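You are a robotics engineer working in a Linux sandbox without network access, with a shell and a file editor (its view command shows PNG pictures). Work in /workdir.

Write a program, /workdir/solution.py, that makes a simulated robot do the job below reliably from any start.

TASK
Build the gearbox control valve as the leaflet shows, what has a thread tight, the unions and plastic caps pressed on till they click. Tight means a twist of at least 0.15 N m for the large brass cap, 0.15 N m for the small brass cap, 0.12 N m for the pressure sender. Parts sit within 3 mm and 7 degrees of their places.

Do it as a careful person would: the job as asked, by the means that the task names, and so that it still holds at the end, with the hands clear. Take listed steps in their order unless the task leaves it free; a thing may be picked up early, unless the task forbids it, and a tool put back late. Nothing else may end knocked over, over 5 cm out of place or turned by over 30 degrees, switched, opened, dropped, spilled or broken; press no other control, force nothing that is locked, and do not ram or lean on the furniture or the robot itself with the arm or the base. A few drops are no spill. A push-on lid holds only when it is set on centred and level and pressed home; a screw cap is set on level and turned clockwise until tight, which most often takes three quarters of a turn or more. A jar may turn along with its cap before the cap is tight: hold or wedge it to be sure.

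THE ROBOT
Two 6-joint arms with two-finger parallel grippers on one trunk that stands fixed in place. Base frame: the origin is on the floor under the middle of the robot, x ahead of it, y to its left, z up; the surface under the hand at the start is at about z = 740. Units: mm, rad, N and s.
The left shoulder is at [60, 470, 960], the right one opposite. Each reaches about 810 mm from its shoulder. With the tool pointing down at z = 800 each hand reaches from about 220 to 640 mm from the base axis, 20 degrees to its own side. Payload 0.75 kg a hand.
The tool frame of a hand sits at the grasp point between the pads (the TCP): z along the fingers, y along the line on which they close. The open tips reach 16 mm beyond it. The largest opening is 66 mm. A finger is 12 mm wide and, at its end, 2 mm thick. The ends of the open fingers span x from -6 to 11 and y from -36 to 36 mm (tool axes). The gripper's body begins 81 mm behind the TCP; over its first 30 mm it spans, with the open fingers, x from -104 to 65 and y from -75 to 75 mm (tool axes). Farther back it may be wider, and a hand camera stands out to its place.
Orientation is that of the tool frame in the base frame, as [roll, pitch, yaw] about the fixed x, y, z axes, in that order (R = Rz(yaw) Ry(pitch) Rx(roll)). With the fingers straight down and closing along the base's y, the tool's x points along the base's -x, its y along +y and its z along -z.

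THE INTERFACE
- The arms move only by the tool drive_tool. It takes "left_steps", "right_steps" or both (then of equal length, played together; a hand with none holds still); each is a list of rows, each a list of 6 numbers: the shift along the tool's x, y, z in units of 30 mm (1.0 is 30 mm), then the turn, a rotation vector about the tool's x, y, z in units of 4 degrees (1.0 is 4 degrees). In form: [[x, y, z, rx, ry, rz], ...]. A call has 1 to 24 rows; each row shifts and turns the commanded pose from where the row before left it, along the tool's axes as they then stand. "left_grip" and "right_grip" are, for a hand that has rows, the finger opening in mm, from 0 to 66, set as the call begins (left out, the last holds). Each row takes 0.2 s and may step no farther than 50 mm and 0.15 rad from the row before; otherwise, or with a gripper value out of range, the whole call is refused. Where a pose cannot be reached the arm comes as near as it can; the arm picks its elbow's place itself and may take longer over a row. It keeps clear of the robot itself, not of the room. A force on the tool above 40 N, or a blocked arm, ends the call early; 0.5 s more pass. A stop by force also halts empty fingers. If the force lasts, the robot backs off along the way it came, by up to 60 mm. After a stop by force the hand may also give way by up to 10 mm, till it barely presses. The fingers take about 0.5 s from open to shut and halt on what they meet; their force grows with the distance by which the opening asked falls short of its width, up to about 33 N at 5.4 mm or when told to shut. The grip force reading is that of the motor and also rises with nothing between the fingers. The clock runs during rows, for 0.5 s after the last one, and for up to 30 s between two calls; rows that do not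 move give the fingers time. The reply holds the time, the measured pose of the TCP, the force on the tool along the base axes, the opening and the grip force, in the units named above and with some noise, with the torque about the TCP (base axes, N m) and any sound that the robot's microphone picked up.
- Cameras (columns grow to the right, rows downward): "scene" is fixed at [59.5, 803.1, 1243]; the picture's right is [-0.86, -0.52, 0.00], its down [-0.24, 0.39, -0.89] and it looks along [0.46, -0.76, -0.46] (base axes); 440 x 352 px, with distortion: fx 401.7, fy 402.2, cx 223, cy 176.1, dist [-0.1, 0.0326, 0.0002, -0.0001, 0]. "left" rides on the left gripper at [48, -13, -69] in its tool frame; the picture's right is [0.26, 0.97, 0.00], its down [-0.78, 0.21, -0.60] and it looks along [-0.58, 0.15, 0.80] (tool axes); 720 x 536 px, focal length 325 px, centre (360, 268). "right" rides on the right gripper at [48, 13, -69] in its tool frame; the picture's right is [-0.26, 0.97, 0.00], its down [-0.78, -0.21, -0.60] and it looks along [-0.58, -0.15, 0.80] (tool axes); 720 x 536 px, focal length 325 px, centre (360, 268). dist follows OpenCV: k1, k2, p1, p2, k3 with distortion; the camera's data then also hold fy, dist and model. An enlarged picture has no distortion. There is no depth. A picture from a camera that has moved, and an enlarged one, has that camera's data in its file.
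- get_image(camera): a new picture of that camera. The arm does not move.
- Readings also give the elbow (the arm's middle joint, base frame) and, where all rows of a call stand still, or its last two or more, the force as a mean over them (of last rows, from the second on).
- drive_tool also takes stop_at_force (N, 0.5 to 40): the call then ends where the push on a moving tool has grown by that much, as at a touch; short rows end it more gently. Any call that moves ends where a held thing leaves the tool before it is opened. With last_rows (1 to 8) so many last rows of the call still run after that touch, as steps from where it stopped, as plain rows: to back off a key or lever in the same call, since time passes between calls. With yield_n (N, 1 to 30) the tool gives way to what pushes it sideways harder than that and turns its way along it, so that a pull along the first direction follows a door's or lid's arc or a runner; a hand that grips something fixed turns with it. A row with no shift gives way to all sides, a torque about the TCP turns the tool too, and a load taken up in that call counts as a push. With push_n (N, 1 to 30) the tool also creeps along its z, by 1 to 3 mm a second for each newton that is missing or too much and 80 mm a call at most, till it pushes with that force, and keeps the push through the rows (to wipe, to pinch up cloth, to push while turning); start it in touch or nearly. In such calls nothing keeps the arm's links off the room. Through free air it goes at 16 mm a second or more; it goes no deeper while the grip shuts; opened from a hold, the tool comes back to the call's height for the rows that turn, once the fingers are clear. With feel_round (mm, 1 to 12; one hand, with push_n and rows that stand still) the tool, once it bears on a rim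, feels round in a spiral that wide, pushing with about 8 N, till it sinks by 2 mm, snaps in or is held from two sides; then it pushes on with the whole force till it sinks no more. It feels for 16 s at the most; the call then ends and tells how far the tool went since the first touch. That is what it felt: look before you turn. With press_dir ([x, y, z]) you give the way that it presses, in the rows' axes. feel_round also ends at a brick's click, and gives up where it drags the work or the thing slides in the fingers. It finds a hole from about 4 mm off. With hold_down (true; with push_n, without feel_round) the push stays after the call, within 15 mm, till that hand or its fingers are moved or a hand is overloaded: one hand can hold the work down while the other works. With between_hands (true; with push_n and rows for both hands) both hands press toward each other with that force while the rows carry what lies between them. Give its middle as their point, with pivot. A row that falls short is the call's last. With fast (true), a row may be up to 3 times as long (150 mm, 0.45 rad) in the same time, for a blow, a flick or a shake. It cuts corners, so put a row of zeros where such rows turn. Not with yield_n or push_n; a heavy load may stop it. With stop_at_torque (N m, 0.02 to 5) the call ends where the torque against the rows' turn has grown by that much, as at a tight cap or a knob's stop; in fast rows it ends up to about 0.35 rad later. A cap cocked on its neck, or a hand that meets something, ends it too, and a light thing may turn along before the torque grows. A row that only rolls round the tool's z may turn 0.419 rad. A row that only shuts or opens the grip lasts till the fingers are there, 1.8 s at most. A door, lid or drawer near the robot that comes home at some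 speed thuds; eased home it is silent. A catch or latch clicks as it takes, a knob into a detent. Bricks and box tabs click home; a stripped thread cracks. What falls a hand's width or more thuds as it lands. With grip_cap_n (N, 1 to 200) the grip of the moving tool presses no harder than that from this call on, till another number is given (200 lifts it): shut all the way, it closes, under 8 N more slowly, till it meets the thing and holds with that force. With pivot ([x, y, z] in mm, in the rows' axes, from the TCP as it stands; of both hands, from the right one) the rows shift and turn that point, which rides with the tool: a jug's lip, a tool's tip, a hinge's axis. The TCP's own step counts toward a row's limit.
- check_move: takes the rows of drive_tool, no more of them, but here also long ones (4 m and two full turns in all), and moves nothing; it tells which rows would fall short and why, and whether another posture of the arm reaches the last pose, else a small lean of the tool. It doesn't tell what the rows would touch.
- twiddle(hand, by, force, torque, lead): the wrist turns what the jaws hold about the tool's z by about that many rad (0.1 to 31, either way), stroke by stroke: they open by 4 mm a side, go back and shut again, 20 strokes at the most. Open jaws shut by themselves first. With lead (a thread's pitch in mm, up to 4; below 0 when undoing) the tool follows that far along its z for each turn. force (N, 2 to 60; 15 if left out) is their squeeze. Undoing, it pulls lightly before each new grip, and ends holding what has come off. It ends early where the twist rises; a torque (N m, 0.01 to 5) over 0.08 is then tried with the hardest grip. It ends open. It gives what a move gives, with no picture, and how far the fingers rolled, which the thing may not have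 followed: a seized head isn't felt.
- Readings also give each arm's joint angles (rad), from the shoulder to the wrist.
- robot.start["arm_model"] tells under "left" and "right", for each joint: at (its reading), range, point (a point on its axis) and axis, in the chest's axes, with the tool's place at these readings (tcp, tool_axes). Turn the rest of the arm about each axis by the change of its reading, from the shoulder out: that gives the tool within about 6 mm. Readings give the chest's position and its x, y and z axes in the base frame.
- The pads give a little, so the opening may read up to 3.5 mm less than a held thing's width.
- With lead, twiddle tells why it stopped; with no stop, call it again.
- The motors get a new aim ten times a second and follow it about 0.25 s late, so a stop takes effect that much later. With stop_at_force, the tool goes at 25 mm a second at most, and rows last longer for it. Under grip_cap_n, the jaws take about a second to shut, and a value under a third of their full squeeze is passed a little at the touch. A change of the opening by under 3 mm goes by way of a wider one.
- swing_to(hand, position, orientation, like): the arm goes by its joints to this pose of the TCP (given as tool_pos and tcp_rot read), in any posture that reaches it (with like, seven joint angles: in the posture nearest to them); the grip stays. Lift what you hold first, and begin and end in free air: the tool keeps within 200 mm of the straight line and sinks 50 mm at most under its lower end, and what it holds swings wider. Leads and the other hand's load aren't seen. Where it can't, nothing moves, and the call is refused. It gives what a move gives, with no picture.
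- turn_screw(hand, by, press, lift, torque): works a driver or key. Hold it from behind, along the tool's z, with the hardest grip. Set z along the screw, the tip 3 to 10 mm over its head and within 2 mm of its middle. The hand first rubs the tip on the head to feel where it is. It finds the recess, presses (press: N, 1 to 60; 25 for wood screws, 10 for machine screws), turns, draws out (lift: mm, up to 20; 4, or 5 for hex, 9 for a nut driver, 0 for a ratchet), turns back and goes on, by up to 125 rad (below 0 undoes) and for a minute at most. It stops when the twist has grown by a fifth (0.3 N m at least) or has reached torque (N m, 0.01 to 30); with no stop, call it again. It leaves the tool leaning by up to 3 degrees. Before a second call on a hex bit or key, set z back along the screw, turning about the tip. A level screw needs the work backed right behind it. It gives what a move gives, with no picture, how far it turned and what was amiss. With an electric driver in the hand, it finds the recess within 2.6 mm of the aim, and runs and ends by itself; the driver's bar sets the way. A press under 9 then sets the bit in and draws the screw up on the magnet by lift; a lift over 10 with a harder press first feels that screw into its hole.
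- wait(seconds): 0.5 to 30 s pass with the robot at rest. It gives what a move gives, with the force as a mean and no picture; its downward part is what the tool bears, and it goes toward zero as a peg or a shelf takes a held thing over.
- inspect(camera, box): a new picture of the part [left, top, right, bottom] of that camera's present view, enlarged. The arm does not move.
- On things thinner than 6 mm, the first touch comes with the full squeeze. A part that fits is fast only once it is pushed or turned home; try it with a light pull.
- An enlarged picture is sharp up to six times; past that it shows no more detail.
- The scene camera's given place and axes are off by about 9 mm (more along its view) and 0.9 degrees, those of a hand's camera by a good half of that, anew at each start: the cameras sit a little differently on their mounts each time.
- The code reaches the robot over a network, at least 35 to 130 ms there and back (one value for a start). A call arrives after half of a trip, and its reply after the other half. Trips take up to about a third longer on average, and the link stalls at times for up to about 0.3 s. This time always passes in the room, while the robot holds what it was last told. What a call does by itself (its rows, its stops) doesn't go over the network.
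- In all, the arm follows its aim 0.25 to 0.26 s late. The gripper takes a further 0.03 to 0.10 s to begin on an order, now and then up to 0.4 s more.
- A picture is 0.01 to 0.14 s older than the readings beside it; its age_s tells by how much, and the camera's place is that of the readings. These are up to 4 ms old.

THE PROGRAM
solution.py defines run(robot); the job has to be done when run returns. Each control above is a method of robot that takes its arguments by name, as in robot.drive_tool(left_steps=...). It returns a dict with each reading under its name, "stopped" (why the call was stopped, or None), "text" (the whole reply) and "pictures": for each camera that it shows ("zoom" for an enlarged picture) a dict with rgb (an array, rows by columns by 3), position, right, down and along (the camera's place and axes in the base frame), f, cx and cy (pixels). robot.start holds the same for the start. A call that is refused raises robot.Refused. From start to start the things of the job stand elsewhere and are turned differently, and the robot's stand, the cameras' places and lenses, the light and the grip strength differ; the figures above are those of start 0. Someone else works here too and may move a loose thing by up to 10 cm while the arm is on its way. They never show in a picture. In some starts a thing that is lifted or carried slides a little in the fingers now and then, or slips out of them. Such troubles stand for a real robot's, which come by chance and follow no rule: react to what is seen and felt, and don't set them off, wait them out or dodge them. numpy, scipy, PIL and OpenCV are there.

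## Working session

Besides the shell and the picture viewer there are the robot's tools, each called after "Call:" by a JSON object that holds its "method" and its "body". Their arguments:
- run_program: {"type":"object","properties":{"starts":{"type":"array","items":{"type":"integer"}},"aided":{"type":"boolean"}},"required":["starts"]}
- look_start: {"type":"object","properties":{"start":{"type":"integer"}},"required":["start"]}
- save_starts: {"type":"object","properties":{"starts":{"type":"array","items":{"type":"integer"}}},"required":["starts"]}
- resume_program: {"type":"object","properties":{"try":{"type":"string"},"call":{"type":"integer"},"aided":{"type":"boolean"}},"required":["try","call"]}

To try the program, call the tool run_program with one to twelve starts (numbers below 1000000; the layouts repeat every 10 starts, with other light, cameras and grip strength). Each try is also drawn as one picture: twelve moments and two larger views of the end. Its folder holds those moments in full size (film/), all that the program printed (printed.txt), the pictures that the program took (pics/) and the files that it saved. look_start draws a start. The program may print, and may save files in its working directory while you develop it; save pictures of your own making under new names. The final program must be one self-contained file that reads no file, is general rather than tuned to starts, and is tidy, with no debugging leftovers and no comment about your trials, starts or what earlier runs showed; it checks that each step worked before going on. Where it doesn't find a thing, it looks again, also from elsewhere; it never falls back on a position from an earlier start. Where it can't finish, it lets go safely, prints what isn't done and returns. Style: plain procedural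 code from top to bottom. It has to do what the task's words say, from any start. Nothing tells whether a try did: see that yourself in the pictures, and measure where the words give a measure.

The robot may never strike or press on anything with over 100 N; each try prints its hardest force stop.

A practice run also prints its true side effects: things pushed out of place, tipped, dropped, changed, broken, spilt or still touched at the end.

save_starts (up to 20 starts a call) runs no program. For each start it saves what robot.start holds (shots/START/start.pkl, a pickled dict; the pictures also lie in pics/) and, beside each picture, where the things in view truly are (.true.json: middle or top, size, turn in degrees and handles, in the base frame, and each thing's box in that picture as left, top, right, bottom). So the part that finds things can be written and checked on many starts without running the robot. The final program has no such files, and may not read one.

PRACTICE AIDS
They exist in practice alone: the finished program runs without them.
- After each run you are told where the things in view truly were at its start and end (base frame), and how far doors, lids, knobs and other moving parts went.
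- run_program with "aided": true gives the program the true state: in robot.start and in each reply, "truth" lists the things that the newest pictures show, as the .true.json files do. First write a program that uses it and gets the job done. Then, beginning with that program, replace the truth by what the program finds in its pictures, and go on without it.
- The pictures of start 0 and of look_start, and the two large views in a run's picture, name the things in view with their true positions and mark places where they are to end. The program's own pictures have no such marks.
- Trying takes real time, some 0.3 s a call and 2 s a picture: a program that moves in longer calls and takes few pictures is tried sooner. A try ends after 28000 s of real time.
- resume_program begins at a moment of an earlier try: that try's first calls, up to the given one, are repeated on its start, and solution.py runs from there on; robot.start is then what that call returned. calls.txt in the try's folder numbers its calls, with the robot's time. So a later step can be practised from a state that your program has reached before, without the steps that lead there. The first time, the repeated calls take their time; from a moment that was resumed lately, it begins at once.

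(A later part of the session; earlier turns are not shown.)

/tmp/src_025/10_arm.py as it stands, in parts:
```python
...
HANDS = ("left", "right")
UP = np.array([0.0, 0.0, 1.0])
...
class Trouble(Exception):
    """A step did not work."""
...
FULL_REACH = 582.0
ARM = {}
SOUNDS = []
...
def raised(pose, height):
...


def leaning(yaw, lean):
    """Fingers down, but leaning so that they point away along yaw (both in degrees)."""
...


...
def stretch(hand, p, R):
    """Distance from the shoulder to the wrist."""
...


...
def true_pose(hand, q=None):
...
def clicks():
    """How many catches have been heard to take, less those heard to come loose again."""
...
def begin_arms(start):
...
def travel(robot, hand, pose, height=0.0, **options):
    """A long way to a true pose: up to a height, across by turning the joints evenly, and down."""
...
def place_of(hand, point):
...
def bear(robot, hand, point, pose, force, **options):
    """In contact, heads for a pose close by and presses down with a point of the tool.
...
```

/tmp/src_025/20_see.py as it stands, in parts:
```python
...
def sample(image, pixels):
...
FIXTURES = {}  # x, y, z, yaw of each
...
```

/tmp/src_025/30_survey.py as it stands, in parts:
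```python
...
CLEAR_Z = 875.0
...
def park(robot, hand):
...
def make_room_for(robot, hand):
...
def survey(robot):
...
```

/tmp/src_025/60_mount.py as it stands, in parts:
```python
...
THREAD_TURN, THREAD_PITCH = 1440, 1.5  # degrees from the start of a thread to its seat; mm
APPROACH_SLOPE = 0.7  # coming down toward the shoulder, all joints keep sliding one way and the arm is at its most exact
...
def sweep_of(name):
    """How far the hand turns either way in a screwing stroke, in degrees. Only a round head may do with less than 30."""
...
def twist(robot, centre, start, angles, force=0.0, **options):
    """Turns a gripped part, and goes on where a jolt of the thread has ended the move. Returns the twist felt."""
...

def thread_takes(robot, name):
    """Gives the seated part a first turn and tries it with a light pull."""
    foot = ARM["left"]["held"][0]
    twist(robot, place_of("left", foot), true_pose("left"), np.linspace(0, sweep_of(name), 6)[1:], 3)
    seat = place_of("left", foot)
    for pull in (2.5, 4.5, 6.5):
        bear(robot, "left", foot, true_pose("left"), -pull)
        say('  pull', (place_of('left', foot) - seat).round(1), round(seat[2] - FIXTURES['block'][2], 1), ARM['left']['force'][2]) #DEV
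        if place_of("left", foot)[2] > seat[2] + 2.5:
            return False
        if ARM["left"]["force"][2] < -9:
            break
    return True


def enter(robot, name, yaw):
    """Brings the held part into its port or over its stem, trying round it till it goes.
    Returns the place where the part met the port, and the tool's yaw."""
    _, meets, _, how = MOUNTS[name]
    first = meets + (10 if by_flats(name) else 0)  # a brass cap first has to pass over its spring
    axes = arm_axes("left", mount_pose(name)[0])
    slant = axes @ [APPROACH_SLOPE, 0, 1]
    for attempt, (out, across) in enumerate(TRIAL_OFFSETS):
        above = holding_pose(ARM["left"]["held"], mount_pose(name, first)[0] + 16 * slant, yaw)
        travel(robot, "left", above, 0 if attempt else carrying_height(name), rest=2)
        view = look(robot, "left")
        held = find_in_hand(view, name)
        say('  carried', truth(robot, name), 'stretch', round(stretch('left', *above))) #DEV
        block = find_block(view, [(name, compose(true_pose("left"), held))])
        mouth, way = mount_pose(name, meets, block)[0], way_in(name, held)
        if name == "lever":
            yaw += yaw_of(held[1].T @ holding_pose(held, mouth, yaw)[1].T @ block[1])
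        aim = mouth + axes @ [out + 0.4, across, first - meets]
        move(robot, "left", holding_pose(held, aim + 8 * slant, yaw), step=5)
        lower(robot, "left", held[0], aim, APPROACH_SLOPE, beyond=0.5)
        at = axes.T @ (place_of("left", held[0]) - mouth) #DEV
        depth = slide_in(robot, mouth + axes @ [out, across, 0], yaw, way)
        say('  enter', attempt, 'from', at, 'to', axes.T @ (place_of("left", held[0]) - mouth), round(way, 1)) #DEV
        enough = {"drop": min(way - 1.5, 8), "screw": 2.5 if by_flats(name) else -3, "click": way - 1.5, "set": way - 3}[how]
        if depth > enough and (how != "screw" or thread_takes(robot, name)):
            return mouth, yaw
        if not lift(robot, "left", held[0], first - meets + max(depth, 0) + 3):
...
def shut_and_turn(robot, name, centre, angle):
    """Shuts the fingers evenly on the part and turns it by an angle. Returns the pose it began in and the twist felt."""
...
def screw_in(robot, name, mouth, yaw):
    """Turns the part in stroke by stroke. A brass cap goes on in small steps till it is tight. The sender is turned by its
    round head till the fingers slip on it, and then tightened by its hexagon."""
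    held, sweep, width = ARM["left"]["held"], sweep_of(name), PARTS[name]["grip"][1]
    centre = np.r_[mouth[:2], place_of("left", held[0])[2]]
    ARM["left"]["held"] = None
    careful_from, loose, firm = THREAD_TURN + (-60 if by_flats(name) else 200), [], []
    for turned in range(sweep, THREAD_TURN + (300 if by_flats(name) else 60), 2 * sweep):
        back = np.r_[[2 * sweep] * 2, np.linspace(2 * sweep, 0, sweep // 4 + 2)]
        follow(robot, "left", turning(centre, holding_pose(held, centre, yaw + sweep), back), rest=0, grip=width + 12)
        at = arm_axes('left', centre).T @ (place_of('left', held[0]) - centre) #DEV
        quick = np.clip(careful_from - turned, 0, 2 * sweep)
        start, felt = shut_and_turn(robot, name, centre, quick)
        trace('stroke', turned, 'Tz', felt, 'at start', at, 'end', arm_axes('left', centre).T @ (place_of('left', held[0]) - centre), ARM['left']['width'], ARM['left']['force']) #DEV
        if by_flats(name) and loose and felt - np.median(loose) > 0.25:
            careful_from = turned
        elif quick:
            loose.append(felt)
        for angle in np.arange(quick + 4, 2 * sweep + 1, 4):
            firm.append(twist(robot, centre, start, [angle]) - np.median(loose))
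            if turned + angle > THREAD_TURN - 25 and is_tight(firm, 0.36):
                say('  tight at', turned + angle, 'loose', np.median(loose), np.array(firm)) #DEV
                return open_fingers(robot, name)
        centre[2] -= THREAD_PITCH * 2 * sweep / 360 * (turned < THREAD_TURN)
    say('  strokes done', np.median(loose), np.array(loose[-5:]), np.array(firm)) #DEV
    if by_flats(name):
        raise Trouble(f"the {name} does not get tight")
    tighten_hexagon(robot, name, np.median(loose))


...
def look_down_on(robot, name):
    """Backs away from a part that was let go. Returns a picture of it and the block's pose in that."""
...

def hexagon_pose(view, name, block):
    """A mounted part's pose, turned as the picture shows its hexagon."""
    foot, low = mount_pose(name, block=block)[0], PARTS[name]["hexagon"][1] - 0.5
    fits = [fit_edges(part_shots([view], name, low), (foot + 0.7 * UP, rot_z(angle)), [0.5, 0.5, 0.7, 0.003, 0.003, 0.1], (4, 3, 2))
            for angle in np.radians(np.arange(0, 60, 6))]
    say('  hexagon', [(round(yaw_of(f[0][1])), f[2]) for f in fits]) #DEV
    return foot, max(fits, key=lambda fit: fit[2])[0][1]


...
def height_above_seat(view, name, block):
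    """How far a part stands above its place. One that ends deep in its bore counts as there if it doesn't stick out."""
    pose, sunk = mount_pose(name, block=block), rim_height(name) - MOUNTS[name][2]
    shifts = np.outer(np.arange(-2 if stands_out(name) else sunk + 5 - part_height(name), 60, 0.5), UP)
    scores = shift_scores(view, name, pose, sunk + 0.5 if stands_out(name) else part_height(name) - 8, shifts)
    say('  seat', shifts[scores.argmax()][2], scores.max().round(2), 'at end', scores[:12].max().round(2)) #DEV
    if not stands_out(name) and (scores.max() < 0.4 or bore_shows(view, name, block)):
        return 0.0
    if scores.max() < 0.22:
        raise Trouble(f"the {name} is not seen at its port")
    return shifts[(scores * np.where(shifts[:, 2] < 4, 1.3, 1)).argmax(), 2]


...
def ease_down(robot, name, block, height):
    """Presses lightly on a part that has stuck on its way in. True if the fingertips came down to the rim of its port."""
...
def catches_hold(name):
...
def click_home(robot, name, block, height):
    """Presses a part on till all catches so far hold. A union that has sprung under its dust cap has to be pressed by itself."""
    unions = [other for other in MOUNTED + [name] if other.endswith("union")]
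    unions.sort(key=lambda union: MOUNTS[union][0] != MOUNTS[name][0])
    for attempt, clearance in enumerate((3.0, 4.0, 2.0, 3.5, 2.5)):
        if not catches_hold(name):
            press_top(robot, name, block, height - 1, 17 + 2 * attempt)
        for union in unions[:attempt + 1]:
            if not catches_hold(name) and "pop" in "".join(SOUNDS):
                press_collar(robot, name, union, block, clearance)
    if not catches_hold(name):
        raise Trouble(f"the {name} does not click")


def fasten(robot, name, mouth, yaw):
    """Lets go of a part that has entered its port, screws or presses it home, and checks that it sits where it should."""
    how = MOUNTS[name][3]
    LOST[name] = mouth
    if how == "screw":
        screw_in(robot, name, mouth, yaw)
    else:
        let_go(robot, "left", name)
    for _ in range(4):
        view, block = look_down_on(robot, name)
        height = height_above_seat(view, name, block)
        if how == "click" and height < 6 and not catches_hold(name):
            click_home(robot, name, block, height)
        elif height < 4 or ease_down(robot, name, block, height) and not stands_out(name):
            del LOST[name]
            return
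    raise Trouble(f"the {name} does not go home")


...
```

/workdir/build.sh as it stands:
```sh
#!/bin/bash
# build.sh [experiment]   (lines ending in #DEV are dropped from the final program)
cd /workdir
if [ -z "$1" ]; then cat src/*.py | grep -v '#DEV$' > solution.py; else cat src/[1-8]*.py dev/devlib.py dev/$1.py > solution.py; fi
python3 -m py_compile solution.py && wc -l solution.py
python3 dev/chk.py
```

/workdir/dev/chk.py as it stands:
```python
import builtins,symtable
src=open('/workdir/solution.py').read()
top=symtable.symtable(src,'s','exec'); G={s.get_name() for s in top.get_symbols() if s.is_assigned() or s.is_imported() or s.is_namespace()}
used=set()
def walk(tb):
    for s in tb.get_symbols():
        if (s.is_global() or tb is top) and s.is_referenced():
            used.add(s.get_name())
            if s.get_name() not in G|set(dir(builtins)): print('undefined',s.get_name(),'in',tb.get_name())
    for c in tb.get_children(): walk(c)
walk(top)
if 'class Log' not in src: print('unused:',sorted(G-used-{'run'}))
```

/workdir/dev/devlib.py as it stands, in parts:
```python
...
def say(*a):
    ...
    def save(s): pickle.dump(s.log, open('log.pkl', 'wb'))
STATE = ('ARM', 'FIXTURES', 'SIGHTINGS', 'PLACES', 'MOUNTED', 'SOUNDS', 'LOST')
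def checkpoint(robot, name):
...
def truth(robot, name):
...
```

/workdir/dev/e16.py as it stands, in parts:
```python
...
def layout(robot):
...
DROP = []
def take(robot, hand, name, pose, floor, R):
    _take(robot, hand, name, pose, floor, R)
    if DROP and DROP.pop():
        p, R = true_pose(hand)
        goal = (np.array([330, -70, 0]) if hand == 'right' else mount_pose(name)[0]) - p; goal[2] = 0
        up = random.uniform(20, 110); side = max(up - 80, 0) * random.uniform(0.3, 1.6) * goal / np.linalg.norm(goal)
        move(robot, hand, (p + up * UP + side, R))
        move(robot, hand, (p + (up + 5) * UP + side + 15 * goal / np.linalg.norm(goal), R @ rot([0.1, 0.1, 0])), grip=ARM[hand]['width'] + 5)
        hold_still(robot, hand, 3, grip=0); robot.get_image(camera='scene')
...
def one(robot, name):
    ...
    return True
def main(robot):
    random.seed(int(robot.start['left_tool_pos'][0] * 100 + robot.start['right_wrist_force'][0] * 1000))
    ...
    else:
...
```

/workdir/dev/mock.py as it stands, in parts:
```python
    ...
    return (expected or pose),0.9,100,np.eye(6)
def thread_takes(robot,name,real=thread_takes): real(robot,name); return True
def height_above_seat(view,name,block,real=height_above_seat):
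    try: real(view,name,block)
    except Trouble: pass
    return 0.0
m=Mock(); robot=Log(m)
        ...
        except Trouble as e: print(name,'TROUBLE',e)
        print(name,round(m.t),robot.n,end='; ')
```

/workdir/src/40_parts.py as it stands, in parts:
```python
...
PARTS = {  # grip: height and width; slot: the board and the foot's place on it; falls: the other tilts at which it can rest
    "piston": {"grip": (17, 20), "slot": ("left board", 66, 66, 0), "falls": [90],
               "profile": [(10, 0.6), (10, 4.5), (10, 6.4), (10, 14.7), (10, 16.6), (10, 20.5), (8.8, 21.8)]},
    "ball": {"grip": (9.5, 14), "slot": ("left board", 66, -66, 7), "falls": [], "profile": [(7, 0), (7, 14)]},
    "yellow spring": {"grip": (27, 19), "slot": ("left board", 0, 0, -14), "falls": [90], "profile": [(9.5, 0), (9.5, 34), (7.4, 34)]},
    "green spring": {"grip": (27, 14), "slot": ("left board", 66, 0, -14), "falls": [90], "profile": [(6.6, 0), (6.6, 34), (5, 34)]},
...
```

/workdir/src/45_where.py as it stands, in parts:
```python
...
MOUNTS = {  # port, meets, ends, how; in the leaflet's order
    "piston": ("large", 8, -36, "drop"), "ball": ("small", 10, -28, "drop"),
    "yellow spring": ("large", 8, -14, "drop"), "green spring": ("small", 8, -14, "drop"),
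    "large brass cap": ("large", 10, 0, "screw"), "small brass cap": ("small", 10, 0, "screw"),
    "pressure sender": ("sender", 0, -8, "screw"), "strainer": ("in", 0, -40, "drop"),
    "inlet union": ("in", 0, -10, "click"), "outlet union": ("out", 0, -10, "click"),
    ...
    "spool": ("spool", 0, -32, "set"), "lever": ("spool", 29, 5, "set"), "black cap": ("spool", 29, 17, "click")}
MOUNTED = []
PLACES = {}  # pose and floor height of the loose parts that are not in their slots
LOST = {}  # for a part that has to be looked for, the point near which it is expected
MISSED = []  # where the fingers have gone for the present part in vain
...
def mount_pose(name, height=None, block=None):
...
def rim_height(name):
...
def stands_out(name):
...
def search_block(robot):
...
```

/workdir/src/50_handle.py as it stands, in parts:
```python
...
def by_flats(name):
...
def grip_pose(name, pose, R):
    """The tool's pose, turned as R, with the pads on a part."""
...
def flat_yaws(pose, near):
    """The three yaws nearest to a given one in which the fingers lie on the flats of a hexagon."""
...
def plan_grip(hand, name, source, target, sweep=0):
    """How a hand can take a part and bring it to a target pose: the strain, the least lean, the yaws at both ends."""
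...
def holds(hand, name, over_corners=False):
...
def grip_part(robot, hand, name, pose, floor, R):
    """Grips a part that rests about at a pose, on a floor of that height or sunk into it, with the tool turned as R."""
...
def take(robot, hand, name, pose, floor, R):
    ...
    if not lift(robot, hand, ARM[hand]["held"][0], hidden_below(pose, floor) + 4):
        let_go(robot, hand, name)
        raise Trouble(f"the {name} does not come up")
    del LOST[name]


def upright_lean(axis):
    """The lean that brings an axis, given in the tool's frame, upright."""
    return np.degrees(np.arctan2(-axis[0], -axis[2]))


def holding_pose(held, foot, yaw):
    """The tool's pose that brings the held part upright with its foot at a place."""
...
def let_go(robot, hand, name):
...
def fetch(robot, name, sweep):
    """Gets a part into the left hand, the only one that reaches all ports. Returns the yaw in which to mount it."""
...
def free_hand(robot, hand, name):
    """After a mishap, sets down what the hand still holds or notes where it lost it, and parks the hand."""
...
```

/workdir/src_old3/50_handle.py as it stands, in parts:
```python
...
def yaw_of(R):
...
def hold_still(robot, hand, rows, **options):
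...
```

```bash
cd /workdir; python3 - <<'E'
def sub(f,a,b,n=1):
    s=open('src/'+f).read(); assert s.count(a)==n,(f,a,s.count(a)); open('src/'+f,'w').write(s.replace(a,b))
sub('45_where.py','''MOUNTED = []
''','''MOUNTED = []
ENTERED = {}  # for a part that is in its port: how far it has been turned in, and the twists felt while it ran loose
''')
sub('50_handle.py','''        let_go(robot, hand, name)
        raise Trouble(f"the {name} does not come up")
    del LOST[name]
''','''        let_go(robot, hand, name)
        if name in ENTERED:
            del LOST[name]
        else:
            MISSED.append(pose[0])
        raise Trouble(f"the {name} does not come up")
    del LOST[name]
    ENTERED.pop(name, None)
''')
sub('60_mount.py','''def thread_takes(robot, name):
    """Gives the seated part a first turn and tries it with a light pull."""
    foot = ARM["left"]["held"][0]
    twist(robot, place_of("left", foot), true_pose("left"), np.linspace(0, sweep_of(name), 6)[1:], 3)
    seat = place_of("left", foot)
''','''def thread_holds(robot):
    """Tries the gripped part with a light pull."""
    foot = ARM["left"]["held"][0]
    seat = place_of("left", foot)
''')
sub('60_mount.py','''        if ARM["left"]["force"][2] < -9:
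            break
    return True
''','''        if ARM["left"]["force"][2] < -9:
            break
    bear(robot, "left", foot, true_pose("left"), 1)
    return True


def thread_takes(robot, name):
    """Gives the seated part a first turn. True if it then holds."""
    twist(robot, place_of("left", ARM["left"]["held"][0]), true_pose("left"), np.linspace(0, sweep_of(name), 6)[1:], 3)
    return thread_holds(robot)
''')
sub('60_mount.py','''    slant = axes @ [APPROACH_SLOPE, 0, 1]
''','''    slant = axes @ [APPROACH_SLOPE, 0, 1]
    planned = max(stretch("left", *holding_pose(ARM["left"]["held"], mount_pose(name, meets)[0], yaw)), FULL_REACH)
''')
sub('60_mount.py','''        aim = mouth + axes @ [out + 0.4, across, first - meets]
''','''        say('  stretch', round(planned), round(stretch("left", *holding_pose(held, mouth, yaw)))) #DEV
        if stretch("left", *holding_pose(held, mouth, yaw)) > planned + 9:
            raise Trouble(f"the {name} has tipped so far in the fingers that its port is out of reach")
        aim = mouth + axes @ [out + 0.4, across, first - meets]
''')
sub('60_mount.py','''    careful_from, loose, firm = THREAD_TURN + (-60 if by_flats(name) else 200), [], []
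    for turned in range(sweep, THREAD_TURN + (300 if by_flats(name) else 60), 2 * sweep):
''','''    begun, loose = ENTERED[name]
    careful_from, firm = THREAD_TURN + (-60 if by_flats(name) else 200), []
    for turned in range(begun, max(begun, THREAD_TURN) + 300 if by_flats(name) else THREAD_TURN + 60, 2 * sweep):
''')
sub('60_mount.py','''        start, felt = shut_and_turn(robot, name, centre, quick)
''','''        ENTERED[name] = turned + 2 * sweep, loose
        start, felt = shut_and_turn(robot, name, centre, quick)
''')
sub('60_mount.py','''def hexagon_pose(view, name, block):
    """A mounted part's pose, turned as the picture shows its hexagon."""
    foot, low = mount_pose(name, block=block)[0], PARTS[name]["hexagon"][1] - 0.5
''','''def hexagon_pose(view, name, block, height=0.0):
    """The pose of a part that stands by a height above its place, turned as the picture shows its hexagon."""
    foot, low = mount_pose(name, block=block)[0] + height * UP, PARTS[name]["hexagon"][1] - 0.5
''')
sub('60_mount.py','''    if scores.max() < 0.22:
''','''    if scores.max() < 0.22:
        LOST[name] = pose[0]
''')
sub('60_mount.py','''    if not catches_hold(name):
        raise Trouble(f"the {name} does not click")
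''','''    if not catches_hold(name):
        LOST[name] = mount_pose(name)[0]
        raise Trouble(f"the {name} does not click")
''')
s=open('src/60_mount.py').read(); i=s.index('def fasten(')
s=s[:i]+'''def put_in(robot, name):
    """Fetches a part and leaves it in its port, screwed tight if it has a thread."""
    mouth, yaw = enter(robot, name, fetch(robot, name, sweep_of(name)))
    ENTERED[name] = sweep_of(name), []
    if MOUNTS[name][3] == "screw":
        screw_in(robot, name, mouth, yaw)
    else:
        let_go(robot, "left", name)


def come_back(robot, name):
    """Returns to a part that was left in its port, and screws it on if it has a thread."""
    sweep, seat = sweep_of(name), mount_pose(name, max(MOUNTS[name][2], -10))
    _, lean, _, yaw = plan_grip("left", name, seat, seat, sweep)
    make_room_for(robot, "left")
    travel(robot, "left", raised(grip_pose(name, seat, leaning(yaw, lean)), 25), CLEAR_Z, grip=PARTS[name]["grip"][1] + 12)
    if MOUNTS[name][3] == "screw":
        view, block = look_down_on(robot, name)
        pose = hexagon_pose(view, name, block, height_above_seat(view, name, block))
        yaw = flat_yaws(pose, yaw - sweep)[0] if by_flats(name) else yaw - sweep
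        grip_part(robot, "left", name, pose, block[0][2] + rim_height(name), leaning(yaw, lean))
        if not thread_holds(robot):
            del ENTERED[name]
            raise Trouble(f"the thread of the {name} does not hold")
        del LOST[name]
        screw_in(robot, name, pose[0], yaw_of(true_pose("left")[1]) + 180 + sweep)


def see_home(robot, name):
    """Checks that a part sits where it should, and presses it home if it does not."""
    for _ in range(4):
        view, block = look_down_on(robot, name)
        height = height_above_seat(view, name, block)
        if MOUNTS[name][3] == "click" and height < 6 and not catches_hold(name):
            click_home(robot, name, block, height)
        elif height < 4 or ease_down(robot, name, block, height) and not stands_out(name):
            return
    LOST[name] = mount_pose(name)[0]
    raise Trouble(f"the {name} does not go home")


def mount(robot, name):
    """Mounts a part. After a mishap it goes on where it left off, or starts anew with the part."""
    MISSED.clear()
    for _ in range(8):
        try:
            if "block" in LOST:
                search_block(robot)
            if name in ENTERED and name not in LOST:
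                come_back(robot, name)
            else:
                put_in(robot, name)
            see_home(robot, name)
            MOUNTED.append(name)
            return
        except Trouble as trouble:
            print(f"Mishap: {trouble}.")
            say('TROUBLE', trouble, truth(robot, name), [ARM[h]['width'] for h in HANDS]) #DEV
            for hand in HANDS:
                free_hand(robot, hand, name)
    raise Trouble(f"the {name} could not be mounted")
'''
open('src/60_mount.py','w').write(s)
E
sed -i "s/'SOUNDS', 'LOST')/'SOUNDS', 'LOST', 'ENTERED')/" dev/devlib.py
./build.sh; grep -h "stretch" runs/02[345]*/dev.txt | grep -o "stretch [0-9]*" | awk '{print $2}' | sort -n | uniq -c | tail -15 | tr '\n' ';'
```

```text
1832 solution.py
unused: []
     19 580;     21 581;     22 582;     16 583;     24 584;     15 585;     17 586;     11 587;      2 588;      2 589;      2 590;      2 591;      1 592;      1 593;      2 594;
```

```bash
cd /workdir; python3 - <<'E'
def sub(f,a,b,n=1):
    s=open('src/'+f).read(); assert s.count(a)==n,(f,a,s.count(a)); open('src/'+f,'w').write(s.replace(a,b))
sub('50_handle.py','''        if name in ENTERED:
            del LOST[name]
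''','''        if np.linalg.norm((pose[0] - mount_pose(name)[0])[:2]) < 10:  # it is fast in its port
            ENTERED.setdefault(name, (sweep_of(name), []))
            del LOST[name]
''')
s=open('dev/e16.py').read()
head=s[:s.index('def main(robot):')]
head=head.replace("up = random.uniform(20, 110)","up = random.uniform(3, 60)")
open('dev/e17.py','w').write(head+'''_shut, _look_down = shut_and_turn, look_down_on
FAULT = {}
def shut_and_turn(robot, name, centre, angle):
    if FAULT.get('stroke') is not None and ENTERED[name][0] >= FAULT['stroke']:
        FAULT['stroke'] = None
        if random.random() < 0.5: _shut(robot, name, centre, angle / 2 if name == 'pressure sender' else angle)
        say('RESULT inject stroke', ENTERED[name][0]); raise Trouble('injected')
    return _shut(robot, name, centre, angle)
def look_down_on(robot, name):
    r = _look_down(robot, name)
    if FAULT.pop('look', None):
        LOST['block'] = FIXTURES['block'][:3]; say('RESULT inject look'); raise Trouble('injected look')
    return r
def main(robot):
    random.seed(int(robot.start['left_tool_pos'][0] * 100 + robot.start['right_wrist_force'][0] * 1000))
    begin_arms(robot.start); survey(robot); checkpoint(robot, 'survey'); n = layout(robot); say('layout', n)
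    drops = random.sample([k for k in MOUNTS if PARTS[k]['slot'][3] < 0], 2) if n % 2 == 0 else []
    looks = random.sample(list(MOUNTS), 2) if n % 2 else []
    for name in MOUNTS:
        DROP[:] = [1] if name in drops else []
        FAULT.clear(); FAULT['look'] = name in looks
        if n % 2 and MOUNTS[name][3] == 'screw' and random.random() < 0.5: FAULT['stroke'] = random.choice([0, 0, 600, 1400])
        if not one(robot, name): break
    for hand in HANDS:
        hold_still(robot, hand, 3, grip=ARM[hand]["width"] + 12); park(robot, hand)
    say('END', len(MOUNTED), clicks(), SOUNDS, robot.last['time'], 'cpu', round(_time.process_time()), 'wall', round(_time.time() - T0))
T0 = _time.time()
''')
s=open('dev/mock.py').read()
s=s.replace("def thread_takes(robot,name,real=thread_takes): real(robot,name); return True","def thread_holds(robot,real=thread_holds): real(robot); return True")
s=s.replace("    except Trouble: pass\n    return 0.0","    except Trouble: LOST.pop(name)\n    return 0.0")
s=s.replace("        print(name,round(m.t)","        if len(sys.argv)>2: MOUNTED.pop(); mount(robot,name)\n        print(name,round(m.t)")
open('dev/mock.py','w').write(s)
E
python3 dev/mock.py 022_start27 again 2>&1 | tail -20 | cut -c1-900; grep -c TROUBLE /tmp/mock/dev.txt; grep stretch /tmp/mock/dev.txt | grep -v carried | tr '\n' ' '
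```

```text
piston 32 29; ball 61 54; yellow spring 99 89; green spring 136 123; large brass cap 373 261; small brass cap 616 397; pressure sender 910 579; strainer 946 611; inlet union 1028 684; outlet union 1108 755; yellow dust cap 1194 835; blue dust cap 1298 932; spool 1338 969; lever 1374 1002; black cap 1442 1073; 
0
  stretch 582 570   stretch 582 572   stretch 582 571   stretch 582 573   stretch 582 563   stretch 582 560   stretch 582 581   stretch 582 572   stretch 582 572   stretch 582 567   stretch 582 566   stretch 582 568   stretch 582 565   stretch 582 573   stretch 582 571 
```

```bash
cd /workdir; ./build.sh e17
```

```text
1983 solution.py
```

Call:
{"method": "run_program", "body": {"starts": [100,101,102,103,104,105,106,107,108,109], "aided": true}}

```text
start 100: the program ran to its end; ended at 2629 s after 1278 calls; force stops 0; side effects: none; picture: runs/026_start100/film.png
truly, at the start (base frame, mm): valve block middle [495.0, 118.0, 774.0], turned -105.0 degrees; selector spool middle [579.0, 439.0, 774.0], turned -100.0 degrees; red selector lever middle [487.0, 455.0, 764.0], turned -100.0 degrees; bronze piston middle [556.0, 309.0, 769.0], turned -100.0 degrees; steel ball middle [426.0, 332.0, 772.0], turned -100.0 degrees; yellow spring middle [503.0, 385.0, 761.0], turned -100.0 degrees; green spring middle [491.0, 320.0, 761.0], turned -100.0 degrees; oil strainer middle [438.0, 397.0, 772.0], turned -100.0 degrees; large brass cap middle [576.0, -106.0, 770.0], turned -101.0 degrees; small brass cap middle [564.0, -171.0, 770.0], turned -101.0 degrees; pressure sender middle [552.0, -236.0, 768.0], turned -101.0 degrees; brass inlet union middle [512.0, -94.0, 765.0], turned -101.0 degrees; steel outlet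 union middle [499.0, -159.0, 765.0], turned -101.0 degrees; yellow dust cap middle [447.0, -82.0, 767.0], turned -101.0 degrees; blue dust cap middle [435.0, -147.0, 767.0], turned -101.0 degrees; black lever cap middle [568.0, 374.0, 766.0], turned -100.0 degrees
truly, at the end (base frame, mm): valve block middle [495.0, 119.0, 774.0], turned -105.0 degrees; selector spool middle [502.0, 189.0, 793.0], turned -137.0 degrees; red selector lever middle [475.0, 197.0, 806.0], turned -106.0 degrees; large brass cap middle [523.0, 138.0, 808.0], turned -36.0 degrees; small brass cap middle [510.0, 85.0, 808.0], turned -41.0 degrees; pressure sender middle [496.0, 39.0, 806.0], turned -48.0 degrees; brass inlet union middle [471.0, 125.0, 802.0], turned -57.0 degrees; steel outlet union middle [457.0, 75.0, 802.0], turned -143.0 degrees; yellow dust cap middle [471.0, 125.0, 813.0], turned -66.0 degrees; blue dust cap middle [457.0, 75.0, 813.0], turned -67.0 degrees; black lever cap middle [502.0, 189.0, 821.0], turned -122.0 degrees; valve parts board middle [503.0, 385.0, 753.0], turned -100.0 degrees; orange towel middle [530.0, -391.0, 761.0]; fittings board middle [499.0, -159.0, 749.0], turned -101.0 degrees; grey boot sock middle [497.0, -553.0, 769.0]; shallow grey crate middle [560.0, -560.0, 762.0], turned -90.0 degrees
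Mishap: dropped.
Mishap: dropped.
Mishap: the outlet union is not where it was.

start 101: the program ran to its end; ended at 1974 s after 1211 calls; force stops 0; side effects: none; picture: runs/026_start101/film.png
truly, at the start (base frame, mm): valve block middle [528.0, 122.0, 774.0], turned -117.0 degrees; selector spool middle [585.0, 429.0, 774.0], turned -91.0 degrees; red selector lever middle [491.0, 431.0, 764.0], turned -91.0 degrees; bronze piston middle [582.0, 297.0, 769.0], turned -91.0 degrees; steel ball middle [450.0, 300.0, 772.0], turned -91.0 degrees; yellow spring middle [518.0, 364.0, 761.0], turned -91.0 degrees; green spring middle [516.0, 298.0, 761.0], turned -91.0 degrees; oil strainer middle [452.0, 366.0, 772.0], turned -91.0 degrees; large brass cap middle [590.0, -96.0, 770.0], turned -102.0 degrees; small brass cap middle [577.0, -161.0, 770.0], turned -102.0 degrees; pressure sender middle [563.0, -225.0, 768.0], turned -102.0 degrees; brass inlet union middle [526.0, -82.0, 765.0], turned -102.0 degrees; steel outlet union middle [512.0, -147.0, 765.0], turned -102.0 degrees; yellow dust cap middle [461.0, -69.0, 767.0], turned -102.0 degrees; blue dust cap middle [448.0, -134.0, 767.0], turned -102.0 degrees; black lever cap middle [584.0, 363.0, 766.0], turned -91.0 degrees
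truly, at the end (base frame, mm): valve block middle [528.0, 122.0, 774.0], turned -117.0 degrees; selector spool middle [549.0, 190.0, 793.0], turned -116.0 degrees; red selector lever middle [525.0, 203.0, 806.0], turned -118.0 degrees; large brass cap middle [560.0, 135.0, 808.0], turned -34.0 degrees; small brass cap middle [536.0, 87.0, 808.0], turned -39.0 degrees; pressure sender middle [513.0, 45.0, 806.0], turned -101.0 degrees; brass inlet union middle [506.0, 134.0, 802.0], turned -56.0 degrees; steel outlet union middle [482.0, 87.0, 802.0], turned 85.0 degrees; yellow dust cap middle [506.0, 134.0, 813.0], turned -68.0 degrees; blue dust cap middle [482.0, 87.0, 813.0], turned -68.0 degrees; black lever cap middle [549.0, 190.0, 821.0], turned -108.0 degrees; valve parts board middle [518.0, 364.0, 753.0], turned -91.0 degrees; orange towel middle [530.0, -391.0, 761.0]; fittings board middle [511.0, -148.0, 749.0], turned -102.0 degrees; grey boot sock middle [497.0, -553.0, 769.0]; shallow grey crate middle [560.0, -560.0, 762.0], turned -90.0 degrees
Mishap: injected.
Mishap: the small brass cap is not where it was.
Mishap: injected.
Mishap: the left arm was stopped: stopped in row 9 (left hand): the held thing left the tool; the commanded pose is now the measured one.
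Mishap: injected.
Mishap: injected look.
Mishap: injected look.
Mishap: the outlet union has tipped so far in the fingers that its port is out of reach.

start 102: the program ran to its end; ended at 1843 s after 1134 calls; force stops 0; side effects: none; picture: runs/026_start102/film.png
truly, at the start (base frame, mm): valve block middle [520.0, 111.0, 774.0], turned -125.0 degrees; selector spool middle [602.0, 443.0, 774.0], turned -84.0 degrees; red selector lever middle [508.0, 434.0, 764.0], turned -84.0 degrees; bronze piston middle [615.0, 311.0, 769.0], turned -84.0 degrees; steel ball middle [483.0, 299.0, 772.0], turned -84.0 degrees; yellow spring middle [543.0, 371.0, 761.0], turned -84.0 degrees; green spring middle [549.0, 305.0, 761.0], turned -84.0 degrees; oil strainer middle [477.0, 364.0, 772.0], turned -84.0 degrees; large brass cap middle [564.0, -90.0, 770.0], turned -90.0 degrees; small brass cap middle [564.0, -156.0, 770.0], turned -90.0 degrees; pressure sender middle [564.0, -222.0, 768.0], turned -90.0 degrees; brass inlet union middle [498.0, -90.0, 765.0], turned -90.0 degrees; steel outlet union middle [498.0, -156.0, 765.0], turned -90.0 degrees; yellow dust cap middle [432.0, -90.0, 767.0], turned -90.0 degrees; blue dust cap middle [432.0, -156.0, 767.0], turned -90.0 degrees; black lever cap middle [608.0, 377.0, 766.0], turned -84.0 degrees
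truly, at the end (base frame, mm): valve block middle [519.0, 111.0, 774.0], turned -126.0 degrees; selector spool middle [550.0, 175.0, 793.0], turned -164.0 degrees; red selector lever middle [528.0, 191.0, 806.0], turned -127.0 degrees; large brass cap middle [552.0, 119.0, 808.0], turned -36.0 degrees; small brass cap middle [522.0, 75.0, 808.0], turned -41.0 degrees; pressure sender middle [493.0, 36.0, 806.0], turned -45.0 degrees; brass inlet union middle [499.0, 125.0, 802.0], turned -52.0 degrees; steel outlet union middle [469.0, 83.0, 802.0], turned -55.0 degrees; yellow dust cap middle [499.0, 125.0, 813.0], turned -53.0 degrees; blue dust cap middle [469.0, 83.0, 813.0], turned -45.0 degrees; black lever cap middle [550.0, 175.0, 821.0], turned -106.0 degrees; orange towel middle [530.0, -391.0, 761.0]; fittings board middle [496.0, -158.0, 749.0], turned -90.0 degrees; valve parts board middle [542.0, 371.0, 753.0], turned -84.0 degrees; grey boot sock middle [497.0, -553.0, 769.0]; shallow grey crate middle [560.0, -560.0, 762.0], turned -90.0 degrees
Mishap: dropped.
Mishap: dropped.

start 103: the program ran to its end; ended at 1618 s after 1102 calls; force stops 0; side effects: none; picture: runs/026_start103/film.png
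truly, at the start (base frame, mm): valve block middle [490.0, 103.0, 774.0], turned -81.0 degrees; selector spool middle [614.0, 418.0, 774.0], turned -110.0 degrees; red selector lever middle [526.0, 450.0, 764.0], turned -110.0 degrees; bronze piston middle [568.0, 294.0, 769.0], turned -110.0 degrees; steel ball middle [444.0, 339.0, 772.0], turned -110.0 degrees; yellow spring middle [529.0, 379.0, 761.0], turned -110.0 degrees; green spring middle [506.0, 317.0, 761.0], turned -110.0 degrees; oil strainer middle [467.0, 401.0, 772.0], turned -110.0 degrees; large brass cap middle [572.0, -93.0, 770.0], turned -91.0 degrees; small brass cap middle [571.0, -159.0, 770.0], turned -91.0 degrees; pressure sender middle [569.0, -225.0, 768.0], turned -91.0 degrees; brass inlet union middle [506.0, -92.0, 765.0], turned -91.0 degrees; steel outlet union middle [505.0, -158.0, 765.0], turned -91.0 degrees; yellow dust cap middle [440.0, -91.0, 767.0], turned -91.0 degrees; blue dust cap middle [439.0, -157.0, 767.0], turned -91.0 degrees; black lever cap middle [591.0, 356.0, 766.0], turned -110.0 degrees
truly, at the end (base frame, mm): valve block middle [490.0, 104.0, 774.0], turned -81.0 degrees; selector spool middle [467.0, 171.0, 793.0], turned -140.0 degrees; red selector lever middle [439.0, 166.0, 806.0], turned -81.0 degrees; large brass cap middle [508.0, 133.0, 808.0], turned -37.0 degrees; small brass cap middle [517.0, 79.0, 808.0], turned -41.0 degrees; brass inlet union middle [465.0, 100.0, 802.0], turned -56.0 degrees; steel outlet union middle [473.0, 48.0, 802.0], turned -53.0 degrees; yellow dust cap middle [465.0, 100.0, 813.0], turned -60.0 degrees; blue dust cap middle [473.0, 48.0, 813.0], turned -54.0 degrees; black lever cap middle [467.0,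 171.0, 821.0], turned -136.0 degrees; orange towel middle [530.0, -391.0, 761.0]; valve parts board middle [529.0, 379.0, 753.0], turned -110.0 degrees; fittings board middle [504.0, -159.0, 749.0], turned -91.0 degrees; grey boot sock middle [497.0, -553.0, 769.0]; shallow grey crate middle [560.0, -560.0, 762.0], turned -90.0 degrees; grey boot sock middle [624.0, -560.0, 763.0]
Mishap: injected look.
Mishap: injected.
Mishap: injected.
Mishap: injected look.

start 104: the program ran to its end; ended at 1925 s after 1166 calls; force stops 0; side effects: none; picture: runs/026_start104/film.png
truly, at the start (base frame, mm): valve block middle [565.0, 104.0, 774.0], turned -94.0 degrees; selector spool middle [582.0, 443.0, 774.0], turned -100.0 degrees; red selector lever middle [490.0, 459.0, 764.0], turned -100.0 degrees; bronze piston middle [560.0, 313.0, 769.0], turned -100.0 degrees; steel ball middle [430.0, 335.0, 772.0], turned -100.0 degrees; yellow spring middle [506.0, 389.0, 761.0], turned -100.0 degrees; green spring middle [495.0, 324.0, 761.0], turned -100.0 degrees; oil strainer middle [441.0, 400.0, 772.0], turned -100.0 degrees; large brass cap middle [598.0, -81.0, 770.0], turned -88.0 degrees; small brass cap middle [600.0, -147.0, 770.0], turned -88.0 degrees; pressure sender middle [603.0, -213.0, 768.0], turned -88.0 degrees; brass inlet union middle [532.0, -83.0, 765.0], turned -88.0 degrees; steel outlet union middle [535.0, -149.0, 765.0], turned -88.0 degrees; yellow dust cap middle [466.0, -85.0, 767.0], turned -88.0 degrees; blue dust cap middle [469.0, -151.0, 767.0], turned -88.0 degrees; black lever cap middle [571.0, 378.0, 766.0], turned -100.0 degrees
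truly, at the end (base frame, mm): valve block middle [564.0, 105.0, 774.0], turned -94.0 degrees; selector spool middle [557.0, 175.0, 793.0], turned 16.0 degrees; red selector lever middle [529.0, 177.0, 806.0], turned -95.0 degrees; large brass cap middle [588.0, 129.0, 808.0], turned -92.0 degrees; small brass cap middle [585.0, 75.0, 808.0], turned -37.0 degrees; pressure sender middle [581.0, 27.0, 806.0], turned -14.0 degrees; brass inlet union middle [539.0, 106.0, 802.0], turned -46.0 degrees; steel outlet union middle [536.0, 54.0, 802.0], turned 153.0 degrees; yellow dust cap middle [539.0, 106.0, 813.0], turned -49.0 degrees; blue dust cap middle [536.0, 54.0, 813.0], turned -40.0 degrees; black lever cap middle [557.0, 175.0, 821.0], turned -120.0 degrees; valve parts board middle [507.0, 390.0, 753.0], turned -100.0 degrees; orange towel middle [530.0, -391.0, 761.0]; fittings board middle [534.0, -150.0, 749.0], turned -88.0 degrees; grey boot sock middle [497.0, -553.0, 769.0]; shallow grey crate middle [560.0, -560.0, 762.0], turned -90.0 degrees
Mishap: dropped.
Mishap: dropped.

start 105: the program ran to its end; ended at 1832 s after 1136 calls; force stops 0; side effects: none; picture: runs/026_start105/film.png
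truly, at the start (base frame, mm): valve block middle [499.0, 114.0, 774.0], turned -80.0 degrees; selector spool middle [569.0, 436.0, 774.0], turned -94.0 degrees; red selector lever middle [476.0, 443.0, 764.0], turned -94.0 degrees; bronze piston middle [560.0, 305.0, 769.0], turned -94.0 degrees; steel ball middle [428.0, 314.0, 772.0], turned -94.0 degrees; yellow spring middle [499.0, 375.0, 761.0], turned -94.0 degrees; green spring middle [494.0, 309.0, 761.0], turned -94.0 degrees; oil strainer middle [433.0, 380.0, 772.0], turned -94.0 degrees; large brass cap middle [579.0, -82.0, 770.0], turned -91.0 degrees; small brass cap middle [578.0, -148.0, 770.0], turned -91.0 degrees; pressure sender middle [576.0, -214.0, 768.0], turned -91.0 degrees; brass inlet union middle [513.0, -80.0, 765.0], turned -91.0 degrees; steel outlet union middle [512.0, -146.0, 765.0], turned -91.0 degrees; yellow dust cap middle [447.0, -79.0, 767.0], turned -91.0 degrees; blue dust cap middle [446.0, -145.0, 767.0], turned -91.0 degrees; black lever cap middle [565.0, 370.0, 766.0], turned -94.0 degrees
truly, at the end (base frame, mm): valve block middle [499.0, 114.0, 774.0], turned -80.0 degrees; selector spool middle [475.0, 181.0, 793.0], turned -142.0 degrees; red selector lever middle [447.0, 176.0, 806.0], turned -79.0 degrees; large brass cap middle [516.0, 144.0, 808.0], turned -36.0 degrees; small brass cap middle [527.0, 91.0, 808.0], turned -41.0 degrees; pressure sender middle [535.0, 44.0, 806.0], turned -41.0 degrees; brass inlet union middle [475.0, 110.0, 802.0], turned -56.0 degrees; steel outlet union middle [484.0, 59.0, 802.0], turned -57.0 degrees; yellow dust cap middle [475.0, 110.0, 813.0], turned -58.0 degrees; blue dust cap middle [484.0, 59.0, 813.0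], turned -56.0 degrees; black lever cap middle [475.0, 181.0, 821.0], turned -117.0 degrees; valve parts board middle [499.0, 375.0, 753.0], turned -94.0 degrees; orange towel middle [530.0, -391.0, 761.0]; fittings board middle [512.0, -147.0, 749.0], turned -92.0 degrees; grey boot sock middle [497.0, -553.0, 769.0]; shallow grey crate middle [560.0, -560.0, 762.0], turned -90.0 degrees
Mishap: injected.
Mishap: injected.
Mishap: injected look.
Mishap: the left arm was stopped: stopped in row 1 (left hand): the held thing left the tool; the commanded pose is now the measured one.
Mishap: the spool has tipped so far in the fingers that its port is out of reach.
Mishap: injected look.

start 106: the program ran to its end; ended at 1807 s after 1124 calls; force stops 0; side effects: none; picture: runs/026_start106/film.png
truly, at the start (base frame, mm): valve block middle [548.0, 110.0, 774.0], turned -66.0 degrees; selector spool middle [565.0, 475.0, 774.0], turned -88.0 degrees; red selector lever middle [471.0, 471.0, 764.0], turned -88.0 degrees; bronze piston middle [570.0, 343.0, 769.0], turned -88.0 degrees; steel ball middle [438.0, 338.0, 772.0], turned -88.0 degrees; yellow spring middle [501.0, 406.0, 761.0], turned -88.0 degrees; green spring middle [504.0, 340.0, 761.0], turned -88.0 degrees; oil strainer middle [436.0, 404.0, 772.0], turned -88.0 degrees; large brass cap middle [583.0, -93.0, 770.0], turned -98.0 degrees; small brass cap middle [574.0, -158.0, 770.0], turned -98.0 degrees; pressure sender middle [564.0, -224.0, 768.0], turned -98.0 degrees; brass inlet union middle [518.0, -84.0, 765.0], turned -98.0 degrees; steel outlet union middle [508.0, -149.0, 765.0], turned -98.0 degrees; yellow dust cap middle [452.0, -75.0, 767.0], turned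 -98.0 degrees; blue dust cap middle [443.0, -140.0, 767.0], turned -98.0 degrees; black lever cap middle [567.0, 409.0, 766.0], turned -88.0 degrees
truly, at the end (base frame, mm): valve block middle [549.0, 111.0, 774.0], turned -65.0 degrees; selector spool middle [508.0, 169.0, 793.0], turned -121.0 degrees; red selector lever middle [482.0, 158.0, 806.0], turned -65.0 degrees; large brass cap middle [558.0, 143.0, 808.0], turned -34.0 degrees; small brass cap middle [581.0, 95.0, 808.0], turned -36.0 degrees; pressure sender middle [600.0, 51.0, 806.0], turned -87.0 degrees; brass inlet union middle [526.0, 100.0, 802.0], turned -56.0 degrees; steel outlet union middle [548.0, 53.0, 802.0], turned -55.0 degrees; yellow dust cap middle [526.0, 100.0, 813.0], turned -65.0 degrees; blue dust cap middle [548.0, 53.0, 814.0], turned -60.0 degrees; black lever cap middle [508.0, 169.0, 821.0], turned -114.0 degrees; valve parts board middle [502.0, 407.0, 753.0], turned -88.0 degrees; orange towel middle [530.0, -391.0, 761.0]; fittings board middle [508.0, -150.0, 749.0], turned -98.0 degrees; grey boot sock middle [497.0, -553.0, 769.0]; shallow grey crate middle [560.0, -560.0, 762.0], turned -90.0 degrees
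Mishap: dropped.
Mishap: dropped.

start 107: the program ran to its end; ended at 1690 s after 1149 calls; force stops 0; side effects: none; picture: runs/026_start107/film.png
truly, at the start (base frame, mm): valve block middle [546.0, 48.0, 774.0], turned -98.0 degrees; selector spool middle [618.0, 385.0, 774.0], turned -84.0 degrees; red selector lever middle [525.0, 375.0, 764.0], turned -84.0 degrees; bronze piston middle [632.0, 254.0, 769.0], turned -84.0 degrees; steel ball middle [501.0, 240.0, 772.0], turned -84.0 degrees; yellow spring middle [559.0, 312.0, 761.0], turned -84.0 degrees; green spring middle [566.0, 247.0, 761.0], turned -84.0 degrees; oil strainer middle [494.0, 305.0, 772.0], turned -84.0 degrees; large brass cap middle [608.0, -150.0, 770.0], turned -98.0 degrees; small brass cap middle [599.0, -215.0, 770.0], turned -98.0 degrees; pressure sender middle [591.0, -281.0, 768.0], turned -98.0 degrees; brass inlet union middle [543.0, -141.0, 765.0], turned -98.0 degrees; steel outlet union middle [534.0, -206.0, 765.0], turned -98.0 degrees; yellow dust cap middle [478.0, -132.0, 767.0], turned -98.0 degrees; blue dust cap middle [469.0, -197.0, 767.0], turned -98.0 degrees; black lever cap middle [625.0, 319.0, 766.0], turned -84.0 degrees
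truly, at the end (base frame, mm): valve block middle [544.0, 50.0, 774.0], turned -97.0 degrees; selector spool middle [542.0, 121.0, 793.0], turned -112.0 degrees; red selector lever middle [514.0, 124.0, 806.0], turned -98.0 degrees; large brass cap middle [569.0, 72.0, 808.0], turned -37.0 degrees; small brass cap middle [563.0, 19.0, 808.0], turned 18.0 degrees; pressure sender middle [556.0, -29.0, 806.0], turned -18.0 degrees; brass inlet union middle [519.0, 53.0, 802.0], turned -54.0 degrees; steel outlet union middle [513.0, 1.0, 802.0], turned -52.0 degrees; yellow dust cap middle [519.0, 53.0, 813.0], turned -56.0 degrees; blue dust cap middle [513.0, 1.0, 813.0], turned -56.0 degrees; black lever cap middle [542.0, 121.0, 821.0], turned -100.0 degrees; fittings board middle [532.0, -207.0, 749.0], turned -98.0 degrees; valve parts board middle [558.0, 310.0, 753.0], turned -84.0 degrees; orange towel middle [580.0, -441.0, 761.0]; grey boot sock middle [547.0, -603.0, 769.0]; shallow grey crate middle [610.0, -610.0, 762.0], turned -90.0 degrees
Mishap: injected look.
Mishap: injected.
Mishap: injected.
Mishap: injected.
Mishap: injected look.

start 108: the program ran to its end; ended at 2152 s after 1332 calls; force stops 0; side effects: none; picture: runs/026_start108/film.png
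truly, at the start (base frame, mm): valve block middle [582.0, 89.0, 774.0], turned -101.0 degrees; selector spool middle [576.0, 438.0, 774.0], turned -92.0 degrees; red selector lever middle [482.0, 441.0, 764.0], turned -92.0 degrees; bronze piston middle [572.0, 307.0, 769.0], turned -92.0 degrees; steel ball middle [440.0, 311.0, 772.0], turned -92.0 degrees; yellow spring middle [508.0, 375.0, 761.0], turned -92.0 degrees; green spring middle [506.0, 309.0, 761.0], turned -92.0 degrees; large brass cap middle [591.0, -94.0, 770.0], turned -91.0 degrees; small brass cap middle [590.0, -160.0, 770.0], turned -91.0 degrees; pressure sender middle [590.0, -226.0, 768.0], turned -91.0 degrees; brass inlet union middle [525.0, -93.0, 765.0], turned -91.0 degrees; steel outlet union middle [524.0, -159.0, 765.0], turned -91.0 degrees; yellow dust cap middle [459.0, -92.0, 767.0], turned -91.0 degrees; blue dust cap middle [458.0, -158.0, 767.0], turned -91.0 degrees; black lever cap middle [574.0, 373.0, 766.0], turned -92.0 degrees; valve parts board middle [508.0, 375.0, 753.0], turned -92.0 degrees
truly, at the end (base frame, mm): valve block middle [582.0, 89.0, 774.0], turned -101.0 degrees; selector spool middle [583.0, 160.0, 793.0], turned -129.0 degrees; red selector lever middle [556.0, 166.0, 806.0], turned -101.0 degrees; large brass cap middle [609.0, 111.0, 808.0], turned -34.0 degrees; small brass cap middle [600.0, 57.0, 808.0], turned 23.0 degrees; pressure sender middle [590.0, 10.0, 806.0], turned -14.0 degrees; brass inlet union middle [558.0, 94.0, 802.0], turned -174.0 degrees; steel outlet union middle [548.0, 43.0, 802.0], turned -53.0 degrees; yellow dust cap middle [558.0, 94.0, 813.0], turned -51.0 degrees; blue dust cap middle [548.0, 43.0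, 813.0], turned -40.0 degrees; black lever cap middle [583.0, 160.0, 821.0], turned -106.0 degrees; valve parts board middle [506.0, 376.0, 753.0], turned -92.0 degrees; orange towel middle [530.0, -391.0, 761.0]; fittings board middle [522.0, -159.0, 749.0], turned -90.0 degrees; grey boot sock middle [497.0, -553.0, 769.0]; shallow grey crate middle [560.0, -560.0, 762.0], turned -90.0 degrees
Mishap: the left arm was stopped: stopped in row 12 (left hand): the held thing left the tool; the commanded pose is now the measured one.
Mishap: dropped.
Mishap: dropped.
Mishap: the right arm was stopped: stopped in row 9 (right hand): the held thing left the tool; the commanded pose is now the measured one.

start 109: the program ran to its end; ended at 1716 s after 1131 calls; force stops 0; side effects: none; picture: runs/026_start109/film.png
truly, at the start (base frame, mm): valve block middle [568.0, 115.0, 774.0], turned -80.0 degrees; selector spool middle [580.0, 434.0, 774.0], turned -85.0 degrees; red selector lever middle [487.0, 425.0, 764.0], turned -85.0 degrees; bronze piston middle [592.0, 302.0, 769.0], turned -85.0 degrees; steel ball middle [461.0, 290.0, 772.0], turned -85.0 degrees; yellow spring middle [520.0, 362.0, 761.0], turned -85.0 degrees; green spring middle [527.0, 296.0, 761.0], turned -85.0 degrees; oil strainer middle [455.0, 356.0, 772.0], turned -85.0 degrees; large brass cap middle [577.0, -81.0, 770.0], turned -91.0 degrees; small brass cap middle [575.0, -147.0, 770.0], turned -91.0 degrees; pressure sender middle [573.0, -213.0, 768.0], turned -91.0 degrees; brass inlet union middle [511.0, -79.0, 765.0], turned -91.0 degrees; steel outlet union middle [509.0, -145.0, 765.0], turned -91.0 degrees; yellow dust cap middle [445.0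, -77.0, 767.0], turned -91.0 degrees; blue dust cap middle [443.0, -143.0, 767.0], turned -91.0 degrees; black lever cap middle [586.0, 368.0, 766.0], turned -85.0 degrees
truly, at the end (base frame, mm): valve block middle [568.0, 115.0, 774.0], turned -79.0 degrees; selector spool middle [543.0, 182.0, 793.0], turned -107.0 degrees; red selector lever middle [515.0, 177.0, 806.0], turned -80.0 degrees; large brass cap middle [585.0, 145.0, 808.0], turned -32.0 degrees; small brass cap middle [596.0, 92.0, 808.0], turned -35.0 degrees; pressure sender middle [603.0, 44.0, 806.0], turned -14.0 degrees; brass inlet union middle [543.0, 110.0, 802.0], turned -50.0 degrees; steel outlet union middle [553.0, 59.0, 802.0], turned -53.0 degrees; yellow dust cap middle [543.0, 110.0, 813.0], turned -54.0 degrees; blue dust cap middle [553.0, 59.0, 813.0], turned -51.0 degrees; black lever cap middle [543.0, 182.0, 821.0], turned -105.0 degrees; valve parts board middle [520.0, 362.0, 753.0], turned -85.0 degrees; orange towel middle [530.0, -391.0, 761.0]; fittings board middle [509.0, -145.0, 749.0], turned -92.0 degrees; grey boot sock middle [497.0, -553.0, 769.0]; shallow grey crate middle [560.0, -560.0, 762.0], turned -90.0 degrees
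Mishap: the left arm was stopped: stopped in row 12 (left hand): the held thing left the tool; the commanded pose is now the measured one.
Mishap: injected look.
Mishap: injected.
Mishap: injected look.
```

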